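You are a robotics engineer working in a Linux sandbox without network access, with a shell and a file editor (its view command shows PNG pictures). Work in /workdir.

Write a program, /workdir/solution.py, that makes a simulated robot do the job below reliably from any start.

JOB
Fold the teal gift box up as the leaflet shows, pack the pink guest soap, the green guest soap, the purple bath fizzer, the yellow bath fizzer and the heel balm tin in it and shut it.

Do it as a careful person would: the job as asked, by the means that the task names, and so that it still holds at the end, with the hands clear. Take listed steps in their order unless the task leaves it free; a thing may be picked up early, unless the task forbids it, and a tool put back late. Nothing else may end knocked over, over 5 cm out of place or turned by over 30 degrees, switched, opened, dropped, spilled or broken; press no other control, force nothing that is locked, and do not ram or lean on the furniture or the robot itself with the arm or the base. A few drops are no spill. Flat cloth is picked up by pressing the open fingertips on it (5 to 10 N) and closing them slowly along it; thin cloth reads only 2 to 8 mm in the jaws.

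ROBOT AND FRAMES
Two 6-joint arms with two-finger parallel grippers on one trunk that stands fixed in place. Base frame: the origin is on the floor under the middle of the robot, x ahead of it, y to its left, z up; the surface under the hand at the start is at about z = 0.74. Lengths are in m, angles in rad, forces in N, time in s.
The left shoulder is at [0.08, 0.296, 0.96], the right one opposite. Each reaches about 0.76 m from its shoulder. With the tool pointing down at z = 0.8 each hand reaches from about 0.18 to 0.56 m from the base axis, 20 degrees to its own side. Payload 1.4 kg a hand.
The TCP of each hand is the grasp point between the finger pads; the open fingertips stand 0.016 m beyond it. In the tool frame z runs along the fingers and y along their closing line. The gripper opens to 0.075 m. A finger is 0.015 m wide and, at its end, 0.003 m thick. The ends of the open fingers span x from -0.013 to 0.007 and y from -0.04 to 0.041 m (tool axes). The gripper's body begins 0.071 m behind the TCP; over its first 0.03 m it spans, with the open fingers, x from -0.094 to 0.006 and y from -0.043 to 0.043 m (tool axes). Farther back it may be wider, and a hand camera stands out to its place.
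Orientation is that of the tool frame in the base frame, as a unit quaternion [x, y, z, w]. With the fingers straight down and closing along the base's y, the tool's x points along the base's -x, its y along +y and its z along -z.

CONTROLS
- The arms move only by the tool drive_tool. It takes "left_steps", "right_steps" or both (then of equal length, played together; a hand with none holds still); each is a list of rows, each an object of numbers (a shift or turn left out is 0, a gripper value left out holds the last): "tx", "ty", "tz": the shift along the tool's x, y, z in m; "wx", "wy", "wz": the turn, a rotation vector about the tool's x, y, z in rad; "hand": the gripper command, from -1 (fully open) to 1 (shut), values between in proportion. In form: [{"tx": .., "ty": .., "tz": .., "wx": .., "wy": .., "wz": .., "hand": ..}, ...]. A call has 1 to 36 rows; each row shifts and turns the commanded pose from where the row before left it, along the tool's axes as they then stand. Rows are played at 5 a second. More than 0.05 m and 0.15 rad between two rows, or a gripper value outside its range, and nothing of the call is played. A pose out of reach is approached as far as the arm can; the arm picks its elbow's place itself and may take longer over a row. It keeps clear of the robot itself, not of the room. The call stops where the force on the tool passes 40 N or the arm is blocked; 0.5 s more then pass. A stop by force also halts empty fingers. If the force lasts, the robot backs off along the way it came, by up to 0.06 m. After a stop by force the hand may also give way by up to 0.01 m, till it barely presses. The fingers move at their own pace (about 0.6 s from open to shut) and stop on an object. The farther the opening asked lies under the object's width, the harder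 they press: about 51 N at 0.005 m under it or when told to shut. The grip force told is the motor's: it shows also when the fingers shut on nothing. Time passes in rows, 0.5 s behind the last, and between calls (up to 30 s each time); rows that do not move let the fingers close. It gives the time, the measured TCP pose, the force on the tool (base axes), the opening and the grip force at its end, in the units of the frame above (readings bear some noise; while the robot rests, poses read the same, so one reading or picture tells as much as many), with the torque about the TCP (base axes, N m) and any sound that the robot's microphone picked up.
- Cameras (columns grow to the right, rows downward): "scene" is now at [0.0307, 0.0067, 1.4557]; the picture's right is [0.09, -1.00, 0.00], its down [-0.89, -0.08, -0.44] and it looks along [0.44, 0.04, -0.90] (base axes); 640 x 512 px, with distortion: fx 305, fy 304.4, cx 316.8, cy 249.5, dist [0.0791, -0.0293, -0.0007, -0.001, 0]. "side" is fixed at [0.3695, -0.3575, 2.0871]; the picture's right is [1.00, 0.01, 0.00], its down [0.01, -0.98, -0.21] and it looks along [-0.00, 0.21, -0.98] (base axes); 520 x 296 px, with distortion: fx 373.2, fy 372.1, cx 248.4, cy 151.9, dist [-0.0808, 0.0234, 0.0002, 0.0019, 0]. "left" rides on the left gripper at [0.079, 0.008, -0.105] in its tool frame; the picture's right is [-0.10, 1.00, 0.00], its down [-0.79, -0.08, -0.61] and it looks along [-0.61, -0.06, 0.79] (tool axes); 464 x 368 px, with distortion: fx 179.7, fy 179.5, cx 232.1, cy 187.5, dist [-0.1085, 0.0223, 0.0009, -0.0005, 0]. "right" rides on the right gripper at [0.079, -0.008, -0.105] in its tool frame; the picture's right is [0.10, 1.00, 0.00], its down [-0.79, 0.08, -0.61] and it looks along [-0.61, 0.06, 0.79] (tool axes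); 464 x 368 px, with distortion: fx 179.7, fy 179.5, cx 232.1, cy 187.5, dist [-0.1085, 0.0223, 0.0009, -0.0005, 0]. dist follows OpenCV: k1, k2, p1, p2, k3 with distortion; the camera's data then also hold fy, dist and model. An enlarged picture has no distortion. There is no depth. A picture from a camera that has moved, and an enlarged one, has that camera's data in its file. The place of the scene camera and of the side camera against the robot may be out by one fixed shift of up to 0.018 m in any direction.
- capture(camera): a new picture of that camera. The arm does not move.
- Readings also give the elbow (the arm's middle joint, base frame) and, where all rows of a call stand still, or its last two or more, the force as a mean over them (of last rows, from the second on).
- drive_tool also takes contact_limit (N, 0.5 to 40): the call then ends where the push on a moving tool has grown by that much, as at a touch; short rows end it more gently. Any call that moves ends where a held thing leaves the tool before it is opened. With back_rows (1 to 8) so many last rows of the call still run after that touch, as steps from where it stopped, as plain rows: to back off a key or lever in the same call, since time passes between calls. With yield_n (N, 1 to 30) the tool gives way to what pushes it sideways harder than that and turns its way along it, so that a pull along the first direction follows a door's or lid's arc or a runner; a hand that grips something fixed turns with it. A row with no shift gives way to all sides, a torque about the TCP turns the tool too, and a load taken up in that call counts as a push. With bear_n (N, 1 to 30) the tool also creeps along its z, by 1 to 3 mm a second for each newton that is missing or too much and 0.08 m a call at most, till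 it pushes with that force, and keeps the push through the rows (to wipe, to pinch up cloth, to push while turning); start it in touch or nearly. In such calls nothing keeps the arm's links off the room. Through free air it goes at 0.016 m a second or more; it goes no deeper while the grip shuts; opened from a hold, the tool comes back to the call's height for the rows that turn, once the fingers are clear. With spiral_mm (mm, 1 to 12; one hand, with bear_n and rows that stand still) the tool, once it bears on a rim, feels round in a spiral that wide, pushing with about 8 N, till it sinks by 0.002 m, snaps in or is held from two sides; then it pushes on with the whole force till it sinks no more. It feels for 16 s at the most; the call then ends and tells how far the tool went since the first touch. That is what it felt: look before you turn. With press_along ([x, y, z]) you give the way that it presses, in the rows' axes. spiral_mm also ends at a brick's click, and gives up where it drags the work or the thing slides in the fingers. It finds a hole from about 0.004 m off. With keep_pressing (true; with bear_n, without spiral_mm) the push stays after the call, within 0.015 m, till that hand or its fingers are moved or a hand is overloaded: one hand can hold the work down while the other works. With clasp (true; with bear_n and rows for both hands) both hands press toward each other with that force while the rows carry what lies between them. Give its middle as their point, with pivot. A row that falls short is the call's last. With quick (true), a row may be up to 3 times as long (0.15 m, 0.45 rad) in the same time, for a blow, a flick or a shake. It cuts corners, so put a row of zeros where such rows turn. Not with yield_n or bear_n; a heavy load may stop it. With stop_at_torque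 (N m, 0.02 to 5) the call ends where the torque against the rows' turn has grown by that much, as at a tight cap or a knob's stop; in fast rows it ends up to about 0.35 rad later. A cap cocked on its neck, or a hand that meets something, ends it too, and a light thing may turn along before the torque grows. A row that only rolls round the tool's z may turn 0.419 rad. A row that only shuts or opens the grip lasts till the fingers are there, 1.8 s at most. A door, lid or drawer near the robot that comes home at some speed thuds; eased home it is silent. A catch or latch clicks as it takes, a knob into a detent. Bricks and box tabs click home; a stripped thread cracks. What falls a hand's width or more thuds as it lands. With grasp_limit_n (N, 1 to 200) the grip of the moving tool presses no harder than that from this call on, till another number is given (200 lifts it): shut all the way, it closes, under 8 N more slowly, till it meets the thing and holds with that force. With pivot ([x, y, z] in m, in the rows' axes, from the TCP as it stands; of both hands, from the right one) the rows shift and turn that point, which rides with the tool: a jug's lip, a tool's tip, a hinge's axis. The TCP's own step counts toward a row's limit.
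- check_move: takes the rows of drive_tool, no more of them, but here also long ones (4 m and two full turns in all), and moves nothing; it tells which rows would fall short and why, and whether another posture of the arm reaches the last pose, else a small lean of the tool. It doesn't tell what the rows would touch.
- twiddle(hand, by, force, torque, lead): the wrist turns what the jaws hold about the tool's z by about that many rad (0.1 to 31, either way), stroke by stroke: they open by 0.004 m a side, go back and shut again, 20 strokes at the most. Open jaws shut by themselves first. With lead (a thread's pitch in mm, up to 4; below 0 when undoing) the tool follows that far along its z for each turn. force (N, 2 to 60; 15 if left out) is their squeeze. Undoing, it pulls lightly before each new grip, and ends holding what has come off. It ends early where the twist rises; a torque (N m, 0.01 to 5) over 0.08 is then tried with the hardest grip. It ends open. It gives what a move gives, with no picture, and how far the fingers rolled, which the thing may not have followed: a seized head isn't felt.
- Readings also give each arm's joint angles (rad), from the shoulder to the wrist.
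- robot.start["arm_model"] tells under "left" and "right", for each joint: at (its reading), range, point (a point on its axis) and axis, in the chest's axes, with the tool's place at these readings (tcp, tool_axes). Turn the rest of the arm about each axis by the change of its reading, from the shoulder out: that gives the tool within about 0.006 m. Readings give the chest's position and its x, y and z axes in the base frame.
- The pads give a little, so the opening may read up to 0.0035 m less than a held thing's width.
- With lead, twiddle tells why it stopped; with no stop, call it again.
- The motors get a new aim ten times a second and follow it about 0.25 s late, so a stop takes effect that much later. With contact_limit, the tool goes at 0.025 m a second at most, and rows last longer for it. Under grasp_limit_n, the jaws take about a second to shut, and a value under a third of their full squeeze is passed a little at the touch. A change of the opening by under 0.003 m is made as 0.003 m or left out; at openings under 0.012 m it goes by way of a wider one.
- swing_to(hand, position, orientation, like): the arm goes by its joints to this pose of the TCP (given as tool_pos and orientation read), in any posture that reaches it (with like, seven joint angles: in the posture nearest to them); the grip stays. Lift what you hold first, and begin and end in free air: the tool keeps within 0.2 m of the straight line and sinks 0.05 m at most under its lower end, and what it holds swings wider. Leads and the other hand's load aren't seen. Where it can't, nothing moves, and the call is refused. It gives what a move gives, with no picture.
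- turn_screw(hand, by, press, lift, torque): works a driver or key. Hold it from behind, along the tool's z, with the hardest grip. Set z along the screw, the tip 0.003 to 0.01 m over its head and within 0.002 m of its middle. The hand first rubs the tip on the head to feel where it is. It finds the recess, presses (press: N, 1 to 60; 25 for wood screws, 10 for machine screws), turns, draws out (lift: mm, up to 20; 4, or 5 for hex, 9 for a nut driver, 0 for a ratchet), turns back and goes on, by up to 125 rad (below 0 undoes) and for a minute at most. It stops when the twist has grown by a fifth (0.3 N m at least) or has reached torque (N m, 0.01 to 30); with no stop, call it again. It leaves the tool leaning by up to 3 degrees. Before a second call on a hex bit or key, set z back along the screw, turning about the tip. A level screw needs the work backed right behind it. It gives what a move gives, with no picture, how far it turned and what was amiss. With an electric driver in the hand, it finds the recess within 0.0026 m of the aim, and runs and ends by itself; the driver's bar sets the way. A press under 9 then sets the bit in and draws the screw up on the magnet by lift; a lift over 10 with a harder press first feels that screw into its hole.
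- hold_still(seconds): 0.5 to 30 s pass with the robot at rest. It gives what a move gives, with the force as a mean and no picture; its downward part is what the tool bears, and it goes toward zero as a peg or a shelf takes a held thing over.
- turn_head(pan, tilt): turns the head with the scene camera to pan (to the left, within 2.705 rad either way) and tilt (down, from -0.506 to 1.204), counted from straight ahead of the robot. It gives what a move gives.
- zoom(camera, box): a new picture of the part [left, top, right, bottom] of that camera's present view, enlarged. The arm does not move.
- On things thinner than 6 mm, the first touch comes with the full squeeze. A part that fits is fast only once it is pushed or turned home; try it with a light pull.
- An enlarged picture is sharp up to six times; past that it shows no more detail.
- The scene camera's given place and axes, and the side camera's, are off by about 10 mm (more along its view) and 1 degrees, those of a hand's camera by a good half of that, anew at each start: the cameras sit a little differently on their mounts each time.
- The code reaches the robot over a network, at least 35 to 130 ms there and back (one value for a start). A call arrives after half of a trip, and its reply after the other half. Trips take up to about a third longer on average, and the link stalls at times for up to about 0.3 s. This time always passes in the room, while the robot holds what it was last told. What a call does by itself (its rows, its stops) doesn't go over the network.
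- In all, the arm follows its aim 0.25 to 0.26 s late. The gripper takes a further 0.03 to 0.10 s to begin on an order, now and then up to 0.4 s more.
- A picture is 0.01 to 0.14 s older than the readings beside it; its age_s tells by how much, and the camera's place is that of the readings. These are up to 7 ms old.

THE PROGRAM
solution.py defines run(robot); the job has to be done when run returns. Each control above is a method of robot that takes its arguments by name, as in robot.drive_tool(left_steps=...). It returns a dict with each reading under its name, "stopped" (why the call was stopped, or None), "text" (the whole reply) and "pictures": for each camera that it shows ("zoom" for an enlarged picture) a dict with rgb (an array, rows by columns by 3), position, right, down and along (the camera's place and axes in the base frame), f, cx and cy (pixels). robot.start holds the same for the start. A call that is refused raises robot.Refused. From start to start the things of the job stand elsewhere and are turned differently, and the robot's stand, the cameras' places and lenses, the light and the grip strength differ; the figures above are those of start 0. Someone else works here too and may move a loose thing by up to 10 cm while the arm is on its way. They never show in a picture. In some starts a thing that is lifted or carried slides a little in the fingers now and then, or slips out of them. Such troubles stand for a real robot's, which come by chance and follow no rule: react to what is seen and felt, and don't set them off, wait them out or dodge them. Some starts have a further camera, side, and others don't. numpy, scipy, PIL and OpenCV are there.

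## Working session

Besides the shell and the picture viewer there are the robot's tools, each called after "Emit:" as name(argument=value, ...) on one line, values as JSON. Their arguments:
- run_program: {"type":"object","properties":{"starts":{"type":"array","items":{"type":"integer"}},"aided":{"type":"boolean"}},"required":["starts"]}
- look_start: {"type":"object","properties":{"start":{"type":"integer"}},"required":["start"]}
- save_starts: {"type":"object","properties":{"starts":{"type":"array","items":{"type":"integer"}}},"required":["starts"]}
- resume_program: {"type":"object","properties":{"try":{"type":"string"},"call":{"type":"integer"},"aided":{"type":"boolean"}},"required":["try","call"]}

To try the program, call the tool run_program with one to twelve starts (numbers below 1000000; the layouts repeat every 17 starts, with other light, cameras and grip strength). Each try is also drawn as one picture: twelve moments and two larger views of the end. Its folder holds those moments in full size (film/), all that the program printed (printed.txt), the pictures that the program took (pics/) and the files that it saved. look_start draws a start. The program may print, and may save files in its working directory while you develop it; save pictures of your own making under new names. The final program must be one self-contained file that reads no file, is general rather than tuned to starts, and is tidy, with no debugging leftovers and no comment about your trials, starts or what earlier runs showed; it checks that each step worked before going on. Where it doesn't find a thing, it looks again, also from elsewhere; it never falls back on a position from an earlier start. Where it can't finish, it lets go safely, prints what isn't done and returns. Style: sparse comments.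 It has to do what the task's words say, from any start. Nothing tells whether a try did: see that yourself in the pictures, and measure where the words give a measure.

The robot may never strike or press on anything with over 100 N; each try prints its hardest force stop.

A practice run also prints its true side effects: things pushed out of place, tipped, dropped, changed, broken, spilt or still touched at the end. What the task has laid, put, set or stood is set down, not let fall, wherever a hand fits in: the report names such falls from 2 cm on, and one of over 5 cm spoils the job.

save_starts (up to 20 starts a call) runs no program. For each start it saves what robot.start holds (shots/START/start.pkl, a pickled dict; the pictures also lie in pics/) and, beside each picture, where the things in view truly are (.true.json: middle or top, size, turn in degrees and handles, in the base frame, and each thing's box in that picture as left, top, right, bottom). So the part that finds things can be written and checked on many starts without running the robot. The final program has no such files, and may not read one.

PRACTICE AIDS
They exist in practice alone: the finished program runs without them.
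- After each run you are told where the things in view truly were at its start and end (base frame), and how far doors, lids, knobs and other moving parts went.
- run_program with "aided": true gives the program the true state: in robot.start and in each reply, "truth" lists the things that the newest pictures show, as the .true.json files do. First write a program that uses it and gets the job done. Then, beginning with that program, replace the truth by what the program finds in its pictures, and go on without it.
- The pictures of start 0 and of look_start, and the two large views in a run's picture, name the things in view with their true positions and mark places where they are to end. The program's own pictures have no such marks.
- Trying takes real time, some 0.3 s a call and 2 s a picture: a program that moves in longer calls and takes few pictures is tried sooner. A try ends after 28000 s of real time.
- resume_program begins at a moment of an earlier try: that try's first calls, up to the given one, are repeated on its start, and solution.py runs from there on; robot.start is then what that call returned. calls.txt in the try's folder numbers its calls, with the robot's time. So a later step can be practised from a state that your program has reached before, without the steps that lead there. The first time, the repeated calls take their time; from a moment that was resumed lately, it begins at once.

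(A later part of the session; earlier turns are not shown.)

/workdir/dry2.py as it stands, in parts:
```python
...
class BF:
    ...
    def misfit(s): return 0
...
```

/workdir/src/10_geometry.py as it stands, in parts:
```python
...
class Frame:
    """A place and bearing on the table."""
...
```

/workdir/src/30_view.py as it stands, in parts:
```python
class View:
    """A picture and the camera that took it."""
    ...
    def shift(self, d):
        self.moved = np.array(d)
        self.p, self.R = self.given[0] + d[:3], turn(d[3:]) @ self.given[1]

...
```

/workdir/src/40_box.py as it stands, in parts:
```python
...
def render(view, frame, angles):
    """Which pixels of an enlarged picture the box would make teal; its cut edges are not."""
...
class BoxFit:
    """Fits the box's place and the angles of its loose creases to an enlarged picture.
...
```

```bash
cd /workdir; cat src/85_packer.py src/90_run.py dev/shim.py
```

```text
class Packer(Bench):
    """Moves the treats and their tray."""

    def survey(self):
        self.find_treats(np.array([450, 130]), 230)
        self.find_tray(np.median([spot.at[:2] for spot in self.spots.values()], axis=0))
        self.table = FreeTable(self.rig.overview(), self.box, self.tray)
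        self.tray_home = self.tray

    def tray_reach(self):
        """How far the tray spreads to either side of its middle."""
        return abs(self.tray.R[1, :2]) @ TRAY / 2

    def make_room(self):
        least = self.origin[1] + self.tray_reach() + 20
        if self.tray.at[1] < least - 12:
            self.slide_tray(self.table.place_for_tray(self.tray, least))

    def put_tray_back(self):
        self.find_tray(self.tray.at[:2])
        if self.tray.apart(self.tray_home) > 30:
            most = self.tray_home.at[1] - self.tray_reach() - 100
            self.persist('the box is in the way of the tray', lambda: self.box.at[1] < most + 8, lambda: self.push_box(most))
            self.slide_tray(self.tray_home)

    def push_box(self, to_y):
        at = At((0, 84, 33), tool(-90, 42, 90), 70)
        self.approach('left', at.shifted(15 * EY), 45)
        self.box = self.box.moved(0, to_y - self.box.at[1])
        self.go(left=[at, at, at.backed(80)], pace=10)

    def slide_tray(self, place):
        """Takes the tray by its left rim, on the line of the move through its middle."""
        rig = self.rig
        for _ in range(4):
            tray = self.tray
            place = Frame(*place.at[:2], tray.yaw + (place.yaw - tray.yaw + 90) % 180 - 90)
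            if tray.apart(place) < 25:
                return
            quarter = round(tray.yaw / 90)
            half_x, half_y = np.roll(TRAY, quarter) / 2
            start, end = tray.moved(0, 0, -90 * quarter), place.moved(0, 0, -90 * quarter)
            dx, dy, _ = start.local(end.world([0, 0, 0]))
            at = At((np.clip(half_y * dx / (dy or 1), 45 - half_x, half_x - 45), half_y - 2, 5), tool(0, 15), 24)
            try:
                rig.travel(start, 'left', at.shifted(25 * EZ))
                rig.settle('left')
                rig.go(start, left=[at] * 2 + [at._replace(jaws=0)] * 6, pace=8, grip=30)
                rig.go(end, left=[at._replace(jaws=0)] * 3 + [at] * 3 + [at.shifted(60 * EZ)], pace=8, swing=0.04)
            except Snag:
                self.release()
            self.find_tray((tray.at + place.at)[:2] / 2)
        raise Stuck('the tray does not come along')

    def astray(self):
        """The treats that are not at their places, those in the box first."""
        off = [treat for treat in TREATS if np.linalg.norm(self.spots[treat].at - self.box.moved(*treat.place).at) > 12]
        return sorted(off, key=lambda treat: self.wall_distance(self.spots[treat].at) > 0)

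    def wall_distance(self, point):
        """How far a point of the table lies outside the box's walls."""
        return (abs(self.box.local(ROOM.world(point))[:2]) - (91.5, 79)).max()

    def pack(self):
        missed = {}
        for _ in range(16):
            self.find_treats((self.box.at + self.tray.at)[:2] / 2, self.box.apart(self.tray.moved(0, 0, self.box.yaw - self.tray.yaw)) / 2 + 100)
            if not self.astray():
                return
            treat = self.astray()[0]
            try:
                self.look()
                lean = self.pick(treat, missed)
                self.put(treat, lean)
            except Snag:
                self.set_down()
        raise Stuck(f'the {treat.name} is not in the box')

    def grasp(self, treat, spot):
        """The grip within reach that leaves the fingers most room, and how far it leans."""
        def room(bearing):
            hand = Frame(*spot.at[:2], bearing)
            fingers = [hand.moved(x, side * (treat.width / 2 + 12)).at for side in (-1, 1) for x in (-5, 12)]
            gaps = [np.linalg.norm(finger - self.spots[other].at) - other.length / 2
                    for finger in fingers for other in TREATS if other != treat]
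            gaps += [abs(self.wall_distance(finger)) - 8 for finger in fingers]
            return min(gaps + [self.table.room[self.table.cell(hand.moved(30, 0).at)] - 45, 12])

        arm, options = self.rig.arms['left'], []
        for bearing in range(-105, 76, 15) if treat.width == treat.length else (spot.yaw - 180, spot.yaw):
            for lean in sorted(range(-10, 40, 4), key=lambda lean: abs(lean - treat.lean - 2)):
                at = At(spot.at + 8.5 * EZ, tool(bearing, lean, bearing + 180), treat.width + 20)
                if arm.reaches(ROOM, at):
                    options.append((0.3 * abs(lean - treat.lean) + 0.03 * abs(bearing + 25) - room(bearing), at, lean))
                    break
        if not options:
            raise Stuck(f'the {treat.name} is out of reach')
        return min(options, key=lambda option: option[0])[1:]

    def pick(self, treat, missed):
        """Where the hand camera does not find the treat, the scene camera has to see it there a second time."""
        rig, spot = self.rig, self.spots[treat]
        rig.travel(ROOM, 'left', self.grasp(treat, spot)[0].shifted(60 * EZ))
        rig.settle('left')
        seen = find_treat(rig.hand_view('left'), treat, spot.at[:2], 18)
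        if not seen and np.linalg.norm(missed.get(treat, ROOM).at - spot.at) > 5:
            missed[treat] = spot
            raise Snag('it is not where it was')
        at, lean = self.grasp(treat, seen or spot)
        rig.go(ROOM, left=[at.shifted(60 * EZ), at.shifted(22 * EZ)])
        rig.settle('left')
        rig.go(ROOM, left=[at] * 2 + [at._replace(jaws=0)] * 7, pace=10, grip=12)
        self.check_hold(treat)
        return lean

    def check_hold(self, treat):
        if abs(self.rig.opening('left') - treat.width) > 8:
            raise Snag('it is not in the hand')

    def put(self, treat, lean):
        """Carries the treat low, lifts it over the front wall and sets it down."""
        rig, bearing = self.rig, -30 * (treat.width == treat.length)
        at = At(np.r_[treat.place, 7.5], tool(bearing, max(lean, treat.lean - 8), bearing + 180), 0)
        start = At(self.box.local(rig.goals['left'].point), self.box.R.T @ rig.goals['left'].turn, 0)
        low = start.shifted(35 * EZ)
        before_wall = low.shifted(-max(low.point[1] - 135, 0) * EY)
        self.go(left=[low, before_wall, before_wall.shifted(35 * EZ), at.shifted(70 * EZ)], pace=20)
        self.check_hold(treat)
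        self.go(left=[at.shifted(28 * EZ)], pace=20)
        rig.settle('left')
        self.check_hold(treat)
        self.go(left=[at.shifted(height * EZ) for height in (18, 10, 4, 1, 0, 0)])
        free = at._replace(jaws=treat.width + 8)
        self.go(left=[free] * 3 + [free.shifted(20 * EZ), free.shifted(80 * EZ)])

    def set_down(self):
        """Lowers whatever the left hand still holds till it rests, and lets go."""
        rig = self.rig
        if rig.opening('left') > 12 and rig.goals['left'].jaws == 0:
            here = ROOM.local(rig.arms['left'].tip)
            try:
                rig.servo(ROOM, 'left', [At(np.r_[here[:2], z], rig.goals['left'].turn) for z in np.arange(here[2], 8, -10)], most=4)
            except Snag:
                pass
        self.release()


class Job(Folder, Packer):
    def get_ready(self):
        self.find_box()
        for hand in HANDS:
            self.calibrate(hand)
        self.survey()

    def steps(self):
        return [('find the box and the treats', self.get_ready),
                ('make room for folding', self.make_room),
                ('fold the sides up', self.fold_sides),
                ('fold the ears in', self.fold_ears),
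                ('raise the front wall and roll the inner wall over', self.fold_front),
                ('press the tabs into their slots', self.seat_tabs),
                ("fold the lid's wings and flap up", self.fold_lid),
                ('raise the back wall', self.raise_back),
                ('pack the treats', self.pack),
                ('shut the lid', self.shut_lid),
                ('put the tray back', self.put_tray_back)]


def run(robot):
    job = Job(Rig(robot))
    steps = job.steps()
    try:
        while steps:
            steps[0][1]()
            steps.pop(0)
        print('The box is folded, packed and shut.')
    except (Snag, Stuck, robot.Refused) as trouble:
        print(f'Stopped: {trouble}. Not done: ' + '; '.join(name for name, _ in steps) + '.')
        job.set_down()
    try:
        job.rig.park(*HANDS)
    except Snag as trouble:
        print(f'The hands are not parked: {trouble}.')


import pickle, io, sys, time, traceback
np.set_printoptions(suppress=True,linewidth=200,precision=1)
TN={'front wall':'front','right side':'near side','left side':'far side','right front ear':'near front ear','left front ear':'far front ear','right back ear':'near back ear','left back ear':'far back ear','wall top':'top','inner wall':'inner','back wall':'back','lid':'lid','lid flap':'flap','right lid wing':'near wing','left lid wing':'far wing'}
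sh=lambda n:''.join(w[0] for w in n.split()) if ' ' in n else n
D=dict(n=0,truth={},told={},tie=None); LOG=[]; JOB=[]; TR=[]
I=lambda v:','.join(f'{e:.0f}' for e in np.array(v)+0.0)
def tr(*a):
    TR.append(' '.join(map(str,a)))
def tbox():
    b=D['truth'].get('')
    return b and Frame(b['centre'][0]*1000,b['centre'][1]*1000,b['yaw']%360-180)
def where():
    f=sys._getframe(1); out=[]
    while f:
        if isinstance(f.f_locals.get('self'),Bench) and not f.f_code.co_name.startswith(('_','<','go')): out.append(f.f_code.co_name)
        f=f.f_back
    return out[0] if out else ''
def wrap(cls,name):
    def deco(f):
        old=getattr(cls,name); setattr(cls,name,lambda s,*a,**k:f(old,s,*a,**k))
    return deco
@wrap(Rig,'call')
def _(old,s,control,**kw):
    r=old(s,control,**kw); D['n']+=1
    T={t['name'].replace('teal gift box','').strip():t for t in r.get('truth') or []}; D['truth'].update(T); D['fresh']=set(T)
    j=JOB[0]
    LOG.append(dict(n=D['n'],name=control,kw=kw,r={k:v for k,v in r.items() if k!='pictures' or control in('zoom','capture')},fix=s.scene_shift,bal=s.balance,box=j.box and (*j.box.at[:2],j.box.yaw),ang=dict(j.angles),loose=set(j.loose),pose={h:a.pose for h,a in s.arms.items()},err={h:a.error for h,a in s.arms.items()}))
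    new={sh(TN[k]):t['now'] for k,t in sorted(T.items()) if k in TN and abs(t['now']-D['told'].get(sh(TN[k]),0))>1.5}; D['told'].update(new)
    txt=' '.join(f'{k}={v:.0f}' for k,v in new.items())
    if '' in T:
        b=tbox(); t=f"[{I([*b.at[:2],b.yaw])} t{T['']['tilt']}]"
        if t!=D.get('tb'): D['tb']=t; txt=t+' '+txt
    ex=' | '.join(l for l in r['text'].split('\n') if not l.startswith(('t:','left_','right_','chest','head pan','left joints allow','right joints allow')))[:170] if control in('drive_tool','hold_still') else ''
    F=j.box or ROOM
    hs=' '.join(f"{h[0]} {I(F.local(a.tip))} e={I(F.R.T@(a.tip-s.goals[h].point)*1000)} F={I(F.R.T@a.force)} w={a.width*1000:.1f}/{s.reply[h+'_grasp_force']:.0f}" for h,a in s.arms.items() if h+'_steps' in kw or kw.get('hand')==h)
    tr(f"#{D['n']} {where()} {'' if control=='drive_tool' else control}",hs,txt,ex)
    return r
@wrap(Rig,'plan')
def _(old,s,hand,frame,way,*a):
    rows=old(s,hand,frame,way,*a)
    if CHECK: CHECK(s,hand,rows)
    return rows
CHECK=None
@wrap(BoxFit,'misfit')
def _(old,s):
    m=old(s)
    if not s.doubt: TR[-1]+=f' glance={m:.3f}'; return m
    G,A=s.state(); T={TN[k]:t['now'] for k,t in D['truth'].items() if k in TN}; b=tbox(); e=''
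    if b and '' in D['fresh']:
        if D['tie'] is None: D['tie']=(G.at,b.at,b.yaw-G.yaw)
        g0,b0,dy=D['tie']; e='err'+str(np.r_[(about(EZ,dy)@(G.at-g0)+b0-b.at)[:2],G.yaw+dy-b.yaw])
    tr(f"   fit {I([*G.at[:2],G.yaw])} moved{s.x[:3]} {e} mis={m:.3f} d={max(s.doubt['x'],s.doubt['y']):.1f}",' '.join(f"{sh(k)}{A[k]:.0f}"+(f"/{T[k]:.0f}" if k in T and abs(T[k]-A[k])>2.5 else '')+('?' if s.doubt[k]>3 else '') for k in s.loose))
    return m
@wrap(Arm,'learn')
def _(old,s,A,y,cov):
    k=np.repeat([1000,57.3],3) if len(y)==6 else 1; pre=y-A@s.error; old(s,A,y,cov); tr('   learn',pre*k,(y-A@s.error)*k)
class P(pickle.Pickler):
    def persistent_id(s,o):
        if isinstance(o,type) and globals().get(o.__name__) is o and o.__module__==Rig.__module__: return o.__name__
        if o is JOB[0].rig.robot: return 'ROBOT'
class U(pickle.Unpickler):
    def persistent_load(s,n): return globals()[n]
def mark(name):
    j=JOB[0]; j.rig.wait(0.5); P(open(f'mark_{D["n"]}.pkl','wb')).dump((j,D,name)); tr('MARK',name,D['n'],'t',j.rig.reply['t'])
    print(f"{name}@{D['n']}",end=' ')
def run(robot):
    global ROBOT
    ROBOT=robot; first=0
    if RESUME:
        j,d,first=U(open(f'/workdir/runs/{RESUME}.pkl','rb')).load(); D.update(d)
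    else: j=Job(Rig(robot))
    JOB.append(j)
    try:
        if MAIN: MAIN(j)
        else:
            for k,(name,step) in list(enumerate(j.steps()))[first:LAST]:
                step(); mark(k+1)
    except (Snag,Stuck) as e:
        print('GAVE UP',D['n'],repr(e)); tr('GAVE UP',repr(e))
    except Exception as e: print('CRASH',D['n'],repr(e)); tr(traceback.format_exc()[-1500:])
    finally:
        pickle.dump(LOG,open('log.pkl','wb')); open('trace.txt','w').write('\n'.join(TR)+'\n')
```

```bash
cd /workdir; cat src/40_box.py
```

```text
def both(half):
    return half + [(-x, y) for x, y in half[::-1]]


def blank():
    """The panels as they lie flat, in mm: name -> (parent, point of the crease, way across it, outline)."""
    panels = {
        'base': (None, None, None, both([(91.5, -81.6), (91.5, 81.6)])),
        'front': ('base', (0, 81.6), (0, 1), both([(93, 81.6), (93, 132.4)])),
        'top': ('front', (0, 132.4), (0, 1), both([(89, 132.4), (89, 139.4)])),
        'inner': ('top', (0, 139.4), (0, 1),
                  both([(89, 139.4), (86, 190.1), (68, 190.1), (66, 193.1), (33, 193.1), (31, 190.1)])),
        'back': ('base', (0, -81.6), (0, -1), both([(93, -81.6), (93, -132.5)])),
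        'lid': ('back', (0, -132.5), (0, -1), both([(87.3, -132.5), (87.3, -285.5)])),
        'flap': ('lid', (0, -285.5), (0, -1), both([(83, -285.5), (70.7, -331)]))}
    for s, end in ((1, 'far'), (-1, 'near')):
        def flip(points, t=1):
            return [(s * x, t * y) for x, y in points]
        panels[end + ' side'] = 'base', (s * 91.5, 0), (s, 0), flip([(91.5, 80), (142.9, 80), (142.9, -80), (91.5, -80)])
        panels[end + ' wing'] = 'lid', (s * 87.3, -225), (s, 0), flip(
            [(87.3, -139.5), (104, -147.5), (117, -163), (130.2, -188), (130.2, -265), (87.3, -281)])
        for t, place in ((1, ' front ear'), (-1, ' back ear')):
            panels[end + place] = end + ' side', (s * 117, t * 78.4), (0, t), flip(
                [(93.8, 78.4), (93.8, 138.9), (130.8, 138.9), (141, 119), (141, 78.4)], t)
    return panels


PANELS = blank()


def fold(angles):
    """Where each panel is in the box's frame at these crease angles (degrees): name -> (turn, shift)."""
    frames = {'base': (np.eye(3), np.array([0, 0, 1.5]))}
    for name, (parent, point, way, _) in PANELS.items():
        if parent:
            R, t = frames[parent]
            Q, o = about([way[1], -way[0], 0], angles.get(name, 0)), np.array([*point, 0])
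            frames[name] = R @ Q, t + R @ (o - Q @ o)
    return frames


def edges():
    """Every edge of every panel: its panel, its ends, the way out across it, and whether it is cut or creased."""
    for name, (*_, outline) in PANELS.items():
        creases = [(o, way) for n, (parent, o, way, _) in PANELS.items() if parent and name in (n, parent)]
        ring = np.array(outline, float)
        sense = np.sign(cv2.contourArea(ring.astype(np.float32), True))
        for a, b in zip(ring, np.roll(ring, -1, 0)):
            cut = all(abs((a - o) @ way) + abs((b - o) @ way) > 4 for o, way in creases)
            yield name, np.r_[a, 0], np.r_[b, 0], sense * unit([b[1] - a[1], a[0] - b[0], 0]), cut


def faces():
    """Every face of the card: its panel, corners and normal, whether it is teal, and who wins a tie in depth."""
    for name, (*_, outline) in PANELS.items():
        for s in (1, -1):
            yield name, np.array([(x, y, 1.5 * s) for x, y in outline]), s * EZ, True, 1
    for name, a, b, out, cut in edges():
        yield name, np.array([a, b, b, a]) + np.outer([-1.5, -1.5, 1.5, 1.5], EZ), out, not cut, 0.998
    for s in (1, -1):
        slot = [(s * x, y, 1.5) for x, y in ((33.3, 73.4), (67.4, 73.4), (67.4, 77.6), (33.3, 77.6))]
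        yield 'base', np.array(slot), EZ, False, 1.001


def flat_rim():
    """Points along the outer edge of the flat blank's upper face, and the way out at each."""
    rings = [np.float32(panel[3]) for panel in PANELS.values()]
    for _, a, b, out, _ in edges():
        length = np.linalg.norm(b - a)
        for s in np.arange(3, length - 2.9, 4):
            p = a + (b - a) * s / length
            if all(cv2.pointPolygonTest(ring, tuple((p + 4 * out)[:2]), False) < 0 for ring in rings):
                yield p + 3 * EZ, out


FACES = list(faces())
RIM, RIM_OUT = map(np.array, zip(*flat_rim()))


def fit_camera(view, frame):
    """Shifts the view till it sees the flat blank's edge where that lies; gives the shift's covariance, or None."""
    points, outside = frame.world(RIM), frame.world(RIM + RIM_OUT)
    onward = frame.world(RIM + 0.1 * np.cross(RIM_OUT, EZ))
    contrast, hue, first = view.rgb[..., 2] - view.rgb[..., 0], blueness(view.rgb), view.moved

    def find_edge(reach):
        uv, seen = view.project(points)
        across = (view.project(onward)[0] - uv)[:, ::-1] * (1, -1)
        across *= (np.sign(((view.project(outside)[0] - uv) * across).sum(1))
                   / (np.linalg.norm(across, axis=1) + 1e-12))[:, None]
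        s = np.arange(-reach - 3, reach + 3.01, 0.5)
        lines = uv[:, None] + s[:, None] * across[:, None]
        level, tint = sample(contrast, lines), sample(hue, lines)
        step = level[:, 4:-8] - level[:, 8:-4]
        clean = step * ((tint[:, :-12] > 0.12) & (tint[:, 12:] < -0.08))
        i, k = np.arange(len(uv)), np.clip(clean.argmax(1), 1, step.shape[1] - 2)
        a, b, c = step[i, k - 1], step[i, k], step[i, k + 1]
        peak = s[k + 6] + 0.5 * np.clip(0.5 * (a - c) / np.minimum(a - 2 * b + c, -1e-6), -1, 1)
        keep = seen & (clean[i, k] > 15)
        return points[keep], (uv + peak[:, None] * across)[keep], across[keep]

    def misses(shift, found, pixels, across, slack):
        view.shift(shift)
        return np.r_[((view.project(found)[0] - pixels) * across).sum(1), (shift - first) * np.repeat([50, 10], 3) * slack]

    for dx, dy in ((0, 0), (1, 0), (-1, 0), (0, 1), (0, -1), (1, 1), (1, -1), (-1, 1), (-1, -1)):
        view.shift(first + np.r_[0.03 * dx, 0.03 * dy, np.zeros(4)])
        for reach in (40, 25, 18, 12, 8, 5, 3, 3):
            fit = least_squares(misses, view.moved, args=(*find_edge(reach), reach / 6), loss='cauchy',
                                f_scale=max(0.4, reach / 6), x_scale=0.01)
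            view.shift(fit.x)
        if np.sum(abs(fit.fun[:-6]) < 1) > max(40, 0.8 * len(find_edge(15)[0])):
            return 0.5 * np.linalg.inv(fit.jac.T @ fit.jac)
    view.shift(first)
    return None


def render(view, frame, angles):
    """Which pixels of an enlarged picture the box would make teal; its cut edges are not."""
    B, o = view.R.T @ frame.R, view.R.T @ (frame.world([0, 0, 0]) - view.p) * 1000
    placed = {name: (B @ R, B @ t + o) for name, (R, t) in fold(angles).items()}
    h, w = view.rgb.shape[:2]
    nearness, teal = np.zeros((2, h, w), np.float32)
    us, vs = np.float32((np.arange(w) - view.cx) / view.f), np.float32((np.arange(h) - view.cy) / view.f)
    for name, corners, normal, printed, rank in FACES:
        R, t = placed[name]
        P, n = corners @ R.T + t, R @ normal
        if n @ P[0] > -1:
            continue
        uv = P[:, :2] / P[:, 2:] * view.f + (view.cx, view.cy)
        (u0, v0), (u1, v1) = np.maximum(uv.min(0), 0).astype(int), np.minimum(uv.max(0) + 2, (w, h)).astype(int)
        if u1 <= u0 or v1 <= v0:
            continue
        mask = np.zeros((v1 - v0, u1 - u0), np.uint8)
        cv2.fillPoly(mask, [np.rint((uv - (u0, v0)) * 16).astype(np.int32)], 1, shift=4)
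        a, b, c = np.float32(n / (n @ P[0]) * rank)
        own, others = (a * us[u0:u1] + (b * vs[v0:v1] + c)[:, None]) * mask, nearness[v0:v1, u0:u1]
        teal[v0:v1, u0:u1][own > others] = printed
        np.maximum(others, own, out=others)
    return teal


class BoxFit:
    """Fits the box's place and the angles of its loose creases to an enlarged picture.

    Pixels that are neither teal nor wood, as those of the arms, count neither for nor against the box."""

    def __init__(self, view, frame, angles, loose):
        self.view, self.first, self.fixed, self.loose = view, frame, angles, list(loose)
        self.teal = np.clip((blueness(view.rgb) + 0.13) / 0.22, 0, 1)
        foreign = opened(~is_teal(view.rgb) & ~is_wood(view.rgb), 5)
        self.known = 1 - np.float32(cv2.dilate(foreign, np.ones((7, 7), np.uint8)))
        self.x = np.array([0.0] * 3 + [angles.get(name, 0) for name in self.loose])
        self.lever = np.array([1, 1, 2.6] + [3 if name in ('back', 'lid') else 0.7 for name in self.loose])
        self.low, self.high = np.array([(-np.inf, np.inf)] * 3 + list(loose.values())).T
        self.doubt = {}

    def state(self, x=None):
        x = self.x if x is None else x
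        return self.first.moved(*x[:3]), {**self.fixed, **dict(zip(self.loose, x[3:]))}

    def residual(self, x, blur):
        wrong = (render(self.view, *self.state(x)) - self.teal) * self.known
        small = cv2.resize(wrong, None, fx=1 / blur, fy=1 / blur, interpolation=cv2.INTER_AREA)
        return cv2.GaussianBlur(small, (0, 0), 1).ravel()

    def cost(self, x, blur=2):
        return np.square(self.residual(x, blur)).sum()

    def scan(self, name):
        i = 3 + self.loose.index(name)
        low, high = self.low[i], self.high[i]
        trials = np.tile(self.x, (int((high - low) * self.lever[i] / 3) + 2, 1))
        trials[1:, i] = np.linspace(low, high, len(trials) - 1)
        self.x = min(trials, key=self.cost)

    def refine(self, blur, count=None):
        pixel = 1000 * np.linalg.norm(self.first.world([0, 0, 0]) - self.view.p) / self.view.f
        steps = np.diag(0.7 * blur * pixel / self.lever)[:count]
        for _ in range(8):
            J = np.array([self.residual(self.x + d, blur) - self.residual(self.x - d, blur) for d in steps]) / 2
            spread = np.linalg.inv(J @ J.T + 0.02 * np.eye(len(steps)))
            change = np.clip(spread @ (J @ self.residual(self.x, blur)), -4, 4)
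            change *= min((0, 0.5, 1, 2, 4), key=lambda k: self.cost(self.x - k * change @ steps, blur))
            self.x = np.clip(self.x - change @ steps, self.low, self.high)
            if abs(change).max() < 0.4:
                break
        self.doubt = dict(zip(['x', 'y', 'yaw'] + self.loose, np.sqrt(np.diag(spread)) @ steps))

    def misfit(self):
        """The share of the box's picture that the fit gets plainly wrong."""
        drawn = render(self.view, *self.state())
        near = cv2.dilate(drawn, np.ones((21, 21), np.uint8))
        wrong = cv2.erode(np.uint8(abs(drawn - self.teal) * self.known * near > 0.7), np.ones((4, 4), np.uint8))
        return wrong.sum() / ((drawn * self.known).sum() + 1)
```

```bash
cd /workdir; echo ---3; sed -n '/MARK 7/,/MARK 8/p' runs/090_start3/trace.txt | cut -c1-230; sed -n '/MARK 9/,$p' runs/090_start3/trace.txt | cut -c1-230
```

```text
---3
MARK 7 430 t 819.1
#431 approach  l -31,78,77 e=-1,0,0 F=-1,4,0 w=29.7/0  
#432 approach zoom    glance=0.000
#433 approach swing_to l -31,78,78 e=-1,-0,1 F=-0,2,-1 w=29.7/0  
#434 approach  l -30,78,78 e=-0,-0,1 F=0,0,-0 w=29.7/0  
#435 hold_front  l -27,77,35 e=3,-1,3 F=2,-3,10 w=8.9/40 [397,-89,0 t0] inner=91 
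#436 approach  r -24,-332,83 e=1,-2,3 F=-5,3,0 w=30.4/0  
#437 approach zoom    glance=0.004
#438 approach  r -23,-318,57 e=2,-3,3 F=-0,-1,0 w=30.4/0  
#439 approach  r -24,-316,54 e=1,-1,1 F=-5,2,-0 w=30.4/0  
#440 lift_lid  r -23,-303,26 e=2,-4,1 F=-0,-1,0 w=2.3/24 flap=61 
#441 lift_lid  r -25,-146,218 e=-0,0,3 F=-5,-3,-1 w=2.3/24 [397,-89,1 t0] lid=12 flap=41 
#442 lift_lid hold_still  [398,-89,1 t0]  
#443 lift_lid  r -24,-269,172 e=1,-1,-2 F=0,0,0 w=30.4/0 [397,-89,1 t0] lid=-0 flap=59 
#444 look zoom   
   fit 423,-113,1 moved[ 0.6 -4.5  0.3] err[-0.1  1.5  0.1] mis=0.000 d=0.4 fbe87 nbe85 fw93 nw102 flap59 back25/-0 lid-1
#445 approach  r -18,-316,171 e=2,-1,1 F=-0,-0,-0 w=0.0/38  
#446 approach zoom    glance=0.000
#447 approach  r -18,-315,170 e=2,-0,0 F=-1,0,-0 w=0.0/38  
#448 approach  r -19,-315,170 e=1,-0,0 F=0,0,-1 w=0.0/38  
#449 get_behind  r 2,-267,47 e=2,-1,2 F=1,-1,-1 w=0.0/39  
#450 push_back_up  r -0,-52,179 e=-0,2,-1 F=-4,-1,-1 w=0.0/38 [398,-89,1 t0] lid=14 
#451 push_back_up hold_still   
#452 push_back_up  r -18,-316,167 e=2,-1,-3 F=-1,1,-2 w=0.0/38  
#453 look zoom   
   fit 423,-115,1 moved[ 0.5 -2.2  0.5] err[-0.6 -0.7  0.6] mis=0.007 d=0.3 fbe91/86 nbe91/85 fw29/94? nw100 flap57 back38/-0 lid6/15
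#454 release  l -43,84,91 e=-1,1,-4 F=-0,1,-2 w=24.8/0 lid=0 
#455 release  r -18,-317,220 e=3,1,-11 F=-2,1,-2 w=15.8/0  right hand out of reach, approached as far as the arm can: row 10 (row 10: joint 4 at its end (1 is at the shoulder); short by 0.013 m and 0.0 rad)
#456  hold_still   
MARK 8 456 t 888.5
MARK 9 541 t 1052.1
#542 approach  l -8,140,68 e=2,1,1 F=0,1,1 w=0.0/43  
#543 approach zoom    glance=0.020
#544 approach  l -11,101,46 e=-1,1,2 F=-3,2,2 w=0.0/43  
#545 approach  l -9,101,44 e=1,1,0 F=1,-0,-1 w=0.0/42  
#546 bring_lid_over  l -10,86,47 e=-0,1,3 F=-1,1,1 w=0.0/43  
#547 approach  r -23,-316,169 e=-3,-1,-1 F=5,-2,1 w=0.0/43  
#548 approach zoom    glance=0.024
#549 look zoom   
   fit 423,-113,1 moved[-0.1 -0.1 -0.1] err[-1.1  1.   0.1] mis=0.023 d=0.2 fbe88 nbe87 fw29/94? nw100 flap56/59 back42 lid1
#550 look  r -128,-466,193 e=0,-1,3 F=1,-1,1 w=30.0/0  
#551 look zoom   
   fit 423,-114,1 moved[ 0.3 -0.5  0.1] err[-0.7  0.6  0.3] mis=0.026 d=0.3 fbe88 nbe88 fw32/94 nw99/102 flap56/59 back40 lid3/0
#552 look capture   
#553 look zoom   
   fit 423,-113,1 moved[ 0.6 -0.2  0.2] err[-0.5  0.9  0.4] mis=0.026 d=0.4 fbe88 nbe87 fw32/94? nw99/102 flap56/59 back41 lid1
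#554 look zoom   
   fit 424,-113,1 moved[ 11.7 102.1 -17. ] err[-0.2  1.1  0.4] mis=0.028 d=0.4 fbe88 nbe88/86 fw37/94? nw98/102 flap56/59 back41 lid2
GAVE UP Stuck('the box cannot be made out')
```

```bash
cd /workdir; ls runs/090_start3 runs/090_start3/film; ls runs/090_start3/pics | tail -8; cat mont.py; cat lg.py; cat ov.py
```

```text
runs/090_start3:
calls.txt
film
film.png
log.pkl
mark_184.pkl
mark_231.pkl
mark_282.pkl
mark_295.pkl
mark_430.pkl
mark_456.pkl
mark_541.pkl
mark_61.pkl
mark_62.pkl
pics
printed.txt
solution.py
trace.txt

runs/090_start3/film:
00_0s.png
01_35s.png
02_82s.png
03_125s.png
04_178s.png
05_249s.png
06_394s.png
07_547s.png
08_678s.png
09_795s.png
10_981s.png
11_1067s.png
607_zoom.json
607_zoom.png
608_scene.json
608_scene.png
609_zoom.json
609_zoom.png
610_zoom.json
610_zoom.png
import sys,numpy as np
from PIL import Image, ImageDraw
# mont.py out cols scale files...
out,cols,sc=sys.argv[1],int(sys.argv[2]),float(sys.argv[3])
ims=[Image.open(f).convert('RGB') for f in sys.argv[4:]]
ims=[i.resize((int(i.width*sc),int(i.height*sc)),Image.LANCZOS) for i in ims]
w=max(i.width for i in ims);h=max(i.height for i in ims)
rows=(len(ims)+cols-1)//cols
M=Image.new('RGB',(w*cols,h*rows))
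for k,i in enumerate(ims):
    ImageDraw.Draw(i).text((3,3),sys.argv[4+k].split('/')[-1][:-4],fill=(255,0,0))
    M.paste(i,((k%cols)*w,(k//cols)*h))
M.save(out)
import pickle,sys,numpy as np,glob
np.set_printoptions(suppress=True,precision=2,linewidth=200)
L=pickle.load(open(glob.glob(f'runs/{sys.argv[1]}*/log.pkl')[0],'rb'))
for e in L:
    r=e['r']
    if int(sys.argv[2])<=e['n']<=int(sys.argv[3]) and 'right_grip_width' in r:
        h=sys.argv[4] if len(sys.argv)>4 else 'right'
        p,R=e['pose'][h]; w=r[h+'_grip_width']
        print(e['n'],w,r[h+'_grasp_force'],'z',[round(float((p+R@[0,s*w/2,0.016])[2]*1000-740),1) for s in(-1,1)],'pitch',round(float(np.degrees(R[2,0])),1),r[h+'_contact_force'],r[h+'_torque'],np.array(r[h+'_joint angles']))
# ov.py RUN call... : overlay the true box on logged pictures
import pickle,sys,glob
exec(''.join(open('/workdir/dev/'+f).read() for f in('base.py','arm.py','view.py','box.py')))
np.set_printoptions(suppress=True,linewidth=200,precision=2)
TN={'front wall':'front','right side':'near side','left side':'far side','right front ear':'near front ear','left front ear':'far front ear','right back ear':'near back ear','left back ear':'far back ear','wall top':'top','inner wall':'inner','back wall':'back','lid':'lid','lid flap':'flap','right lid wing':'near wing','left lid wing':'far wing'}
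def draw(v,bp,bR,ang,sc=1.4,pts=()):
    im=cv2.resize(v.rgb.astype(np.uint8),None,fx=sc,fy=sc)
    for n,(R,t) in fold(ang).items():
        P=np.array([[*p,0] for p in PANELS[n][3]]); P=np.concatenate([np.linspace(a,b,12) for a,b in zip(P,np.roll(P,-1,0))])
        uv,ok=v.project(bp+(P@R.T+t)@bR.T/1000)
        for i in range(len(P)-1):
            if ok[i] and ok[i+1]: cv2.line(im,tuple(((uv[i]+.5)*sc-.5).round().astype(int)),tuple(((uv[i+1]+.5)*sc-.5).round().astype(int)),(255,0,0),1)
    for p in pts: cv2.circle(im,tuple((v.project(p)[0][0]*sc).astype(int)),3,(255,255,0))
    return im
```

```bash
cd /workdir; cat > sf.py <<'E'
# sf.py RUN call [angles dict]: show box fit misfit for a logged zoom
import pickle,sys,glob
exec(''.join(open(f).read() for f in sorted(glob.glob('/workdir/src/*.py'))))
def load(run,n):
    L=pickle.load(open(glob.glob(f'/workdir/runs/{run}*/log.pkl')[0],'rb'))
    i=[k for k,e in enumerate(L) if e['n']==n][0]; e=L[i]; nx=L[min(i+1,len(L)-1)]
    v=View(e['r']['pictures']['zoom'],e['bal']['scene']); v.shift(e['fix'])
    return v,Frame(*nx['box']),dict(nx['ang']),e,nx
def show(v,box,ang):
    f=BoxFit(v,box,ang,{}); d=render(v,box,ang)
    im=v.rgb.astype(np.uint8).copy(); w=(d-f.teal)*f.known
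    im2=im.copy(); im2[w>0.7]=(255,0,0); im2[w<-0.7]=(0,0,255); im2[f.known<0.5]//=2
    print('misfit',f.misfit())
    return np.hstack([im,im2])
if __name__=='__main__':
    v,box,ang,*_=load(sys.argv[1],int(sys.argv[2]))
    ims=[show(v,box,ang)]
    if len(sys.argv)>3: ims.append(show(v,box,{**ang,**eval(sys.argv[3])}))
    cv2.imwrite('/tmp/sf.png',np.vstack(ims)[...,::-1])
E
python sf.py 090_start3 551 "{'far wing':94}"
```

```text
misfit 0.025772313848340857
misfit 0.024089590718659362
```

View /tmp/sf.png

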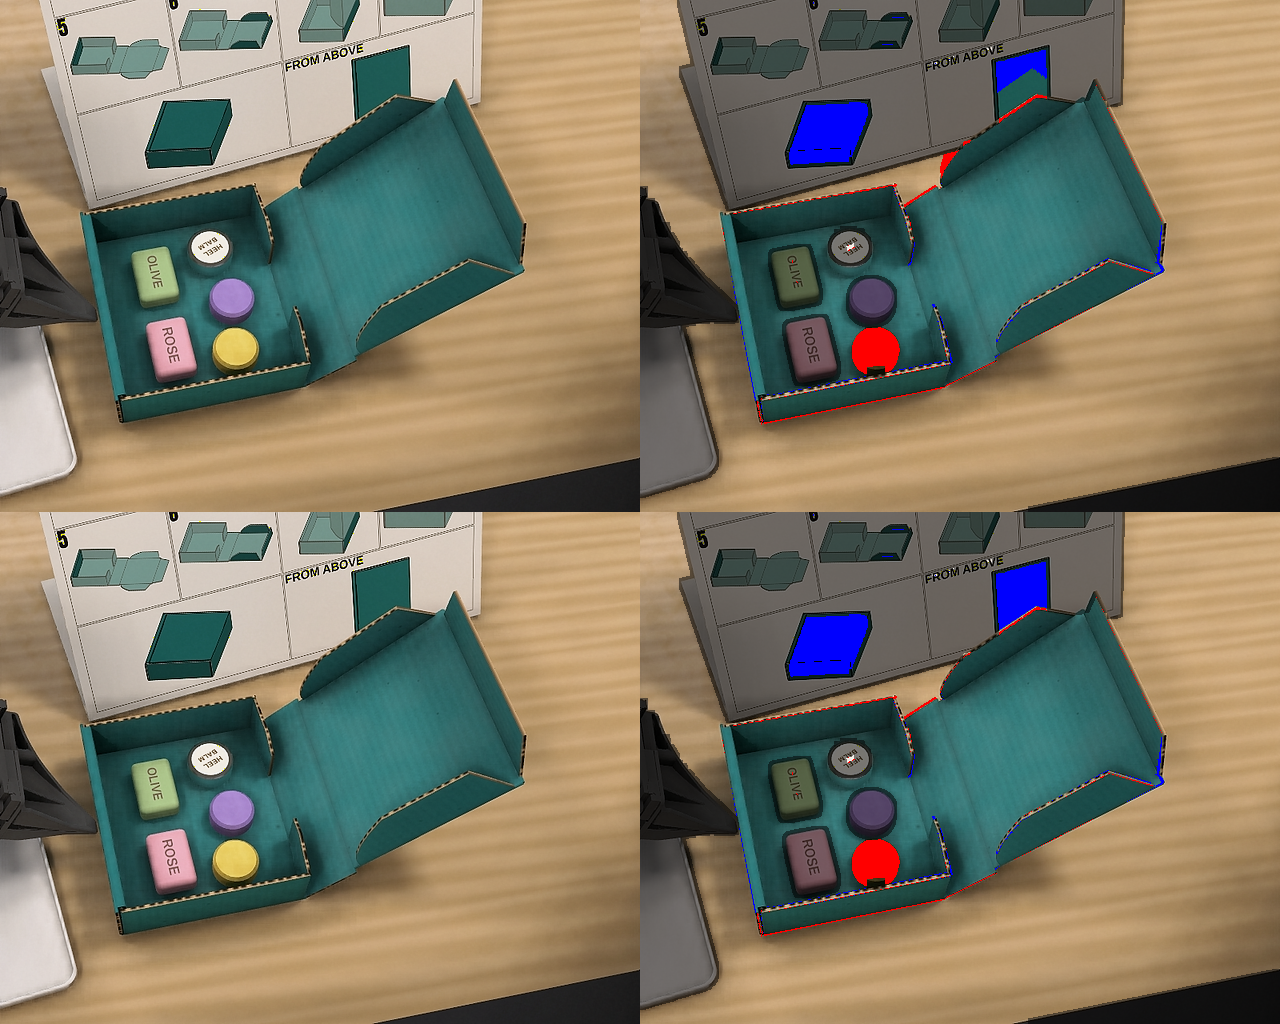

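```bash
cd /workdir; echo ---6; sed -n '/MARK 2/,$p' runs/090_start6/trace.txt | grep -v "approach" | cut -c1-170 | head -60
```

```text
---6
MARK 2 62 t 85.7
#68 lift  r -119,-37,7 e=-0,3,5 F=-0,-1,24 w=56.7/0  
#69 lift  r -121,-37,7 e=-2,3,4 F=-9,-0,24 w=44.5/16 [483,-113,21 t0]  
#70 lift  r -116,-38,20 e=-0,2,5 F=-7,0,23 w=44.2/16 [484,-113,21 t0] ns=28 
#71 lift  r -123,-39,71 e=-2,1,-3 F=0,1,-2 w=57.2/0 ns=8 
#72 look zoom   
   fit 481,-126,21 moved[-1.4  0.   0.2] err[-0.2 -0.4  0.2] mis=0.001 d=0.3 ns8
#78 lift  r -119,-37,7 e=0,3,5 F=0,0,24 w=56.9/0  
#79 lift  r -121,-38,7 e=-3,2,4 F=-6,-0,23 w=46.5/16 [481,-114,22 t0]  
#80 lift  r -117,-38,20 e=-0,2,4 F=-7,-0,23 w=46.5/16 ns=35 
#81 lift  r -122,-37,70 e=-2,3,-4 F=-0,0,-3 w=57.5/0 ns=11 
#82 look zoom   
   fit 479,-127,22 moved[-2.6  0.1  0.2] err[ 0.4 -0.3 -0.7] mis=0.001 d=0.2 ns12
#88 wedge  r -120,-38,5 e=-3,2,2 F=0,-0,6 w=64.5/0  
#89 wedge  r -118,-37,5 e=-1,3,2 F=-1,-0,5 w=48.1/7 [480,-114,22 t0]  
#90 wedge  r -113,-38,20 e=-0,2,4 F=-3,0,20 w=47.1/10 ns=40 
#91 wedge  r -117,-38,71 e=-1,2,-3 F=1,0,-2 w=64.0/0 [481,-114,22 t0] ns=18 
#92 look zoom   
   fit 478,-128,22 moved[-0.8  0.1  0.1] err[-0.4 -0.4 -0.6] mis=0.000 d=0.2 ns18
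#98 wedge  r -120,-37,5 e=-3,3,2 F=0,-1,6 w=62.9/0  
#99 wedge  r -117,-38,5 e=-0,2,2 F=-0,0,5 w=46.8/7 [480,-114,22 t0]  
#100 wedge  r -112,-38,19 e=0,2,4 F=-3,0,20 w=45.8/9 ns=46 
#101 wedge  r -115,-38,71 e=-0,2,-3 F=4,1,-2 w=62.7/0 ns=22 
#102 look zoom   
   fit 477,-128,22 moved[-0.5 -0.1  0.1] err[ 0.1 -0.7 -0.5] mis=0.001 d=0.2 ns22
#108 wedge  r -119,-38,4 e=-3,2,2 F=-3,-0,6 w=61.6/0  
#109 wedge  r -117,-38,6 e=-1,2,3 F=-1,0,6 w=43.7/7 [479,-115,22 t0]  
#110 wedge  r -112,-38,19 e=-0,2,5 F=-0,1,20 w=43.4/12 ns=52 
#111 wedge  r -116,-39,71 e=-3,1,-3 F=-1,-0,-1 w=61.4/0 ns=25 
#112 look zoom   
   fit 477,-128,22 moved[-0.5  0.1  0. ] err[ 0.6  0.2 -0.5] mis=0.001 d=0.3 ns26
#118 wedge  r -118,-36,5 e=-3,4,2 F=-1,0,7 w=60.3/0  
#119 wedge  r -116,-36,6 e=-1,4,3 F=-0,1,6 w=42.6/8 [478,-115,22 t0]  
#120 wedge  r -111,-37,19 e=-0,3,4 F=-3,0,20 w=42.4/6 ns=56 
#121 wedge  r -114,-39,71 e=-1,1,-3 F=-2,-0,-1 w=60.3/0 [479,-115,22 t0] ns=28 
#122 look zoom   
   fit 475,-128,22 moved[-1.3  0.3  0.1] err[-0.7 -0.  -0.4] mis=0.001 d=0.3 ns29
#127 wedge  r -118,-37,5 e=-3,3,2 F=3,-0,4 w=59.3/0  
#128 wedge  r -115,-37,7 e=-0,3,4 F=-1,0,5 w=38.5/9 [478,-115,22 t0] ns=32 
#129 wedge  r -109,-38,20 e=-0,2,7 F=-3,-0,21 w=38.2/7 ns=61 
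#130 wedge  r -112,-38,72 e=-2,2,-2 F=2,-1,-2 w=59.0/0 [479,-114,22 t0] ns=32 
#131 look zoom   
   fit 476,-128,22 moved[0.4 0.  0. ] err[-0.2 -0.9 -0.4] mis=0.001 d=0.3 ns33
#137 wedge  r -116,-38,5 e=-2,2,2 F=-0,0,-1 w=57.2/0  stops so far: 1, the hardest at 40 N | stopped in row 3 (right hand): the force on the tool passed its limit at 40 N
#138 release  r -118,-39,66 e=-1,-1,-3 F=3,1,-1 w=73.1/0 [480,-114,22 t0]  stops so far: 1, the hardest at 40 N
#139 look zoom   
   fit 477,-128,22 moved[ 0.8 -0.3 -0. ] err[-0.4 -0.9 -0.4] mis=0.000 d=0.3 ns33
GAVE UP Stuck('the near side does not stay up')
```

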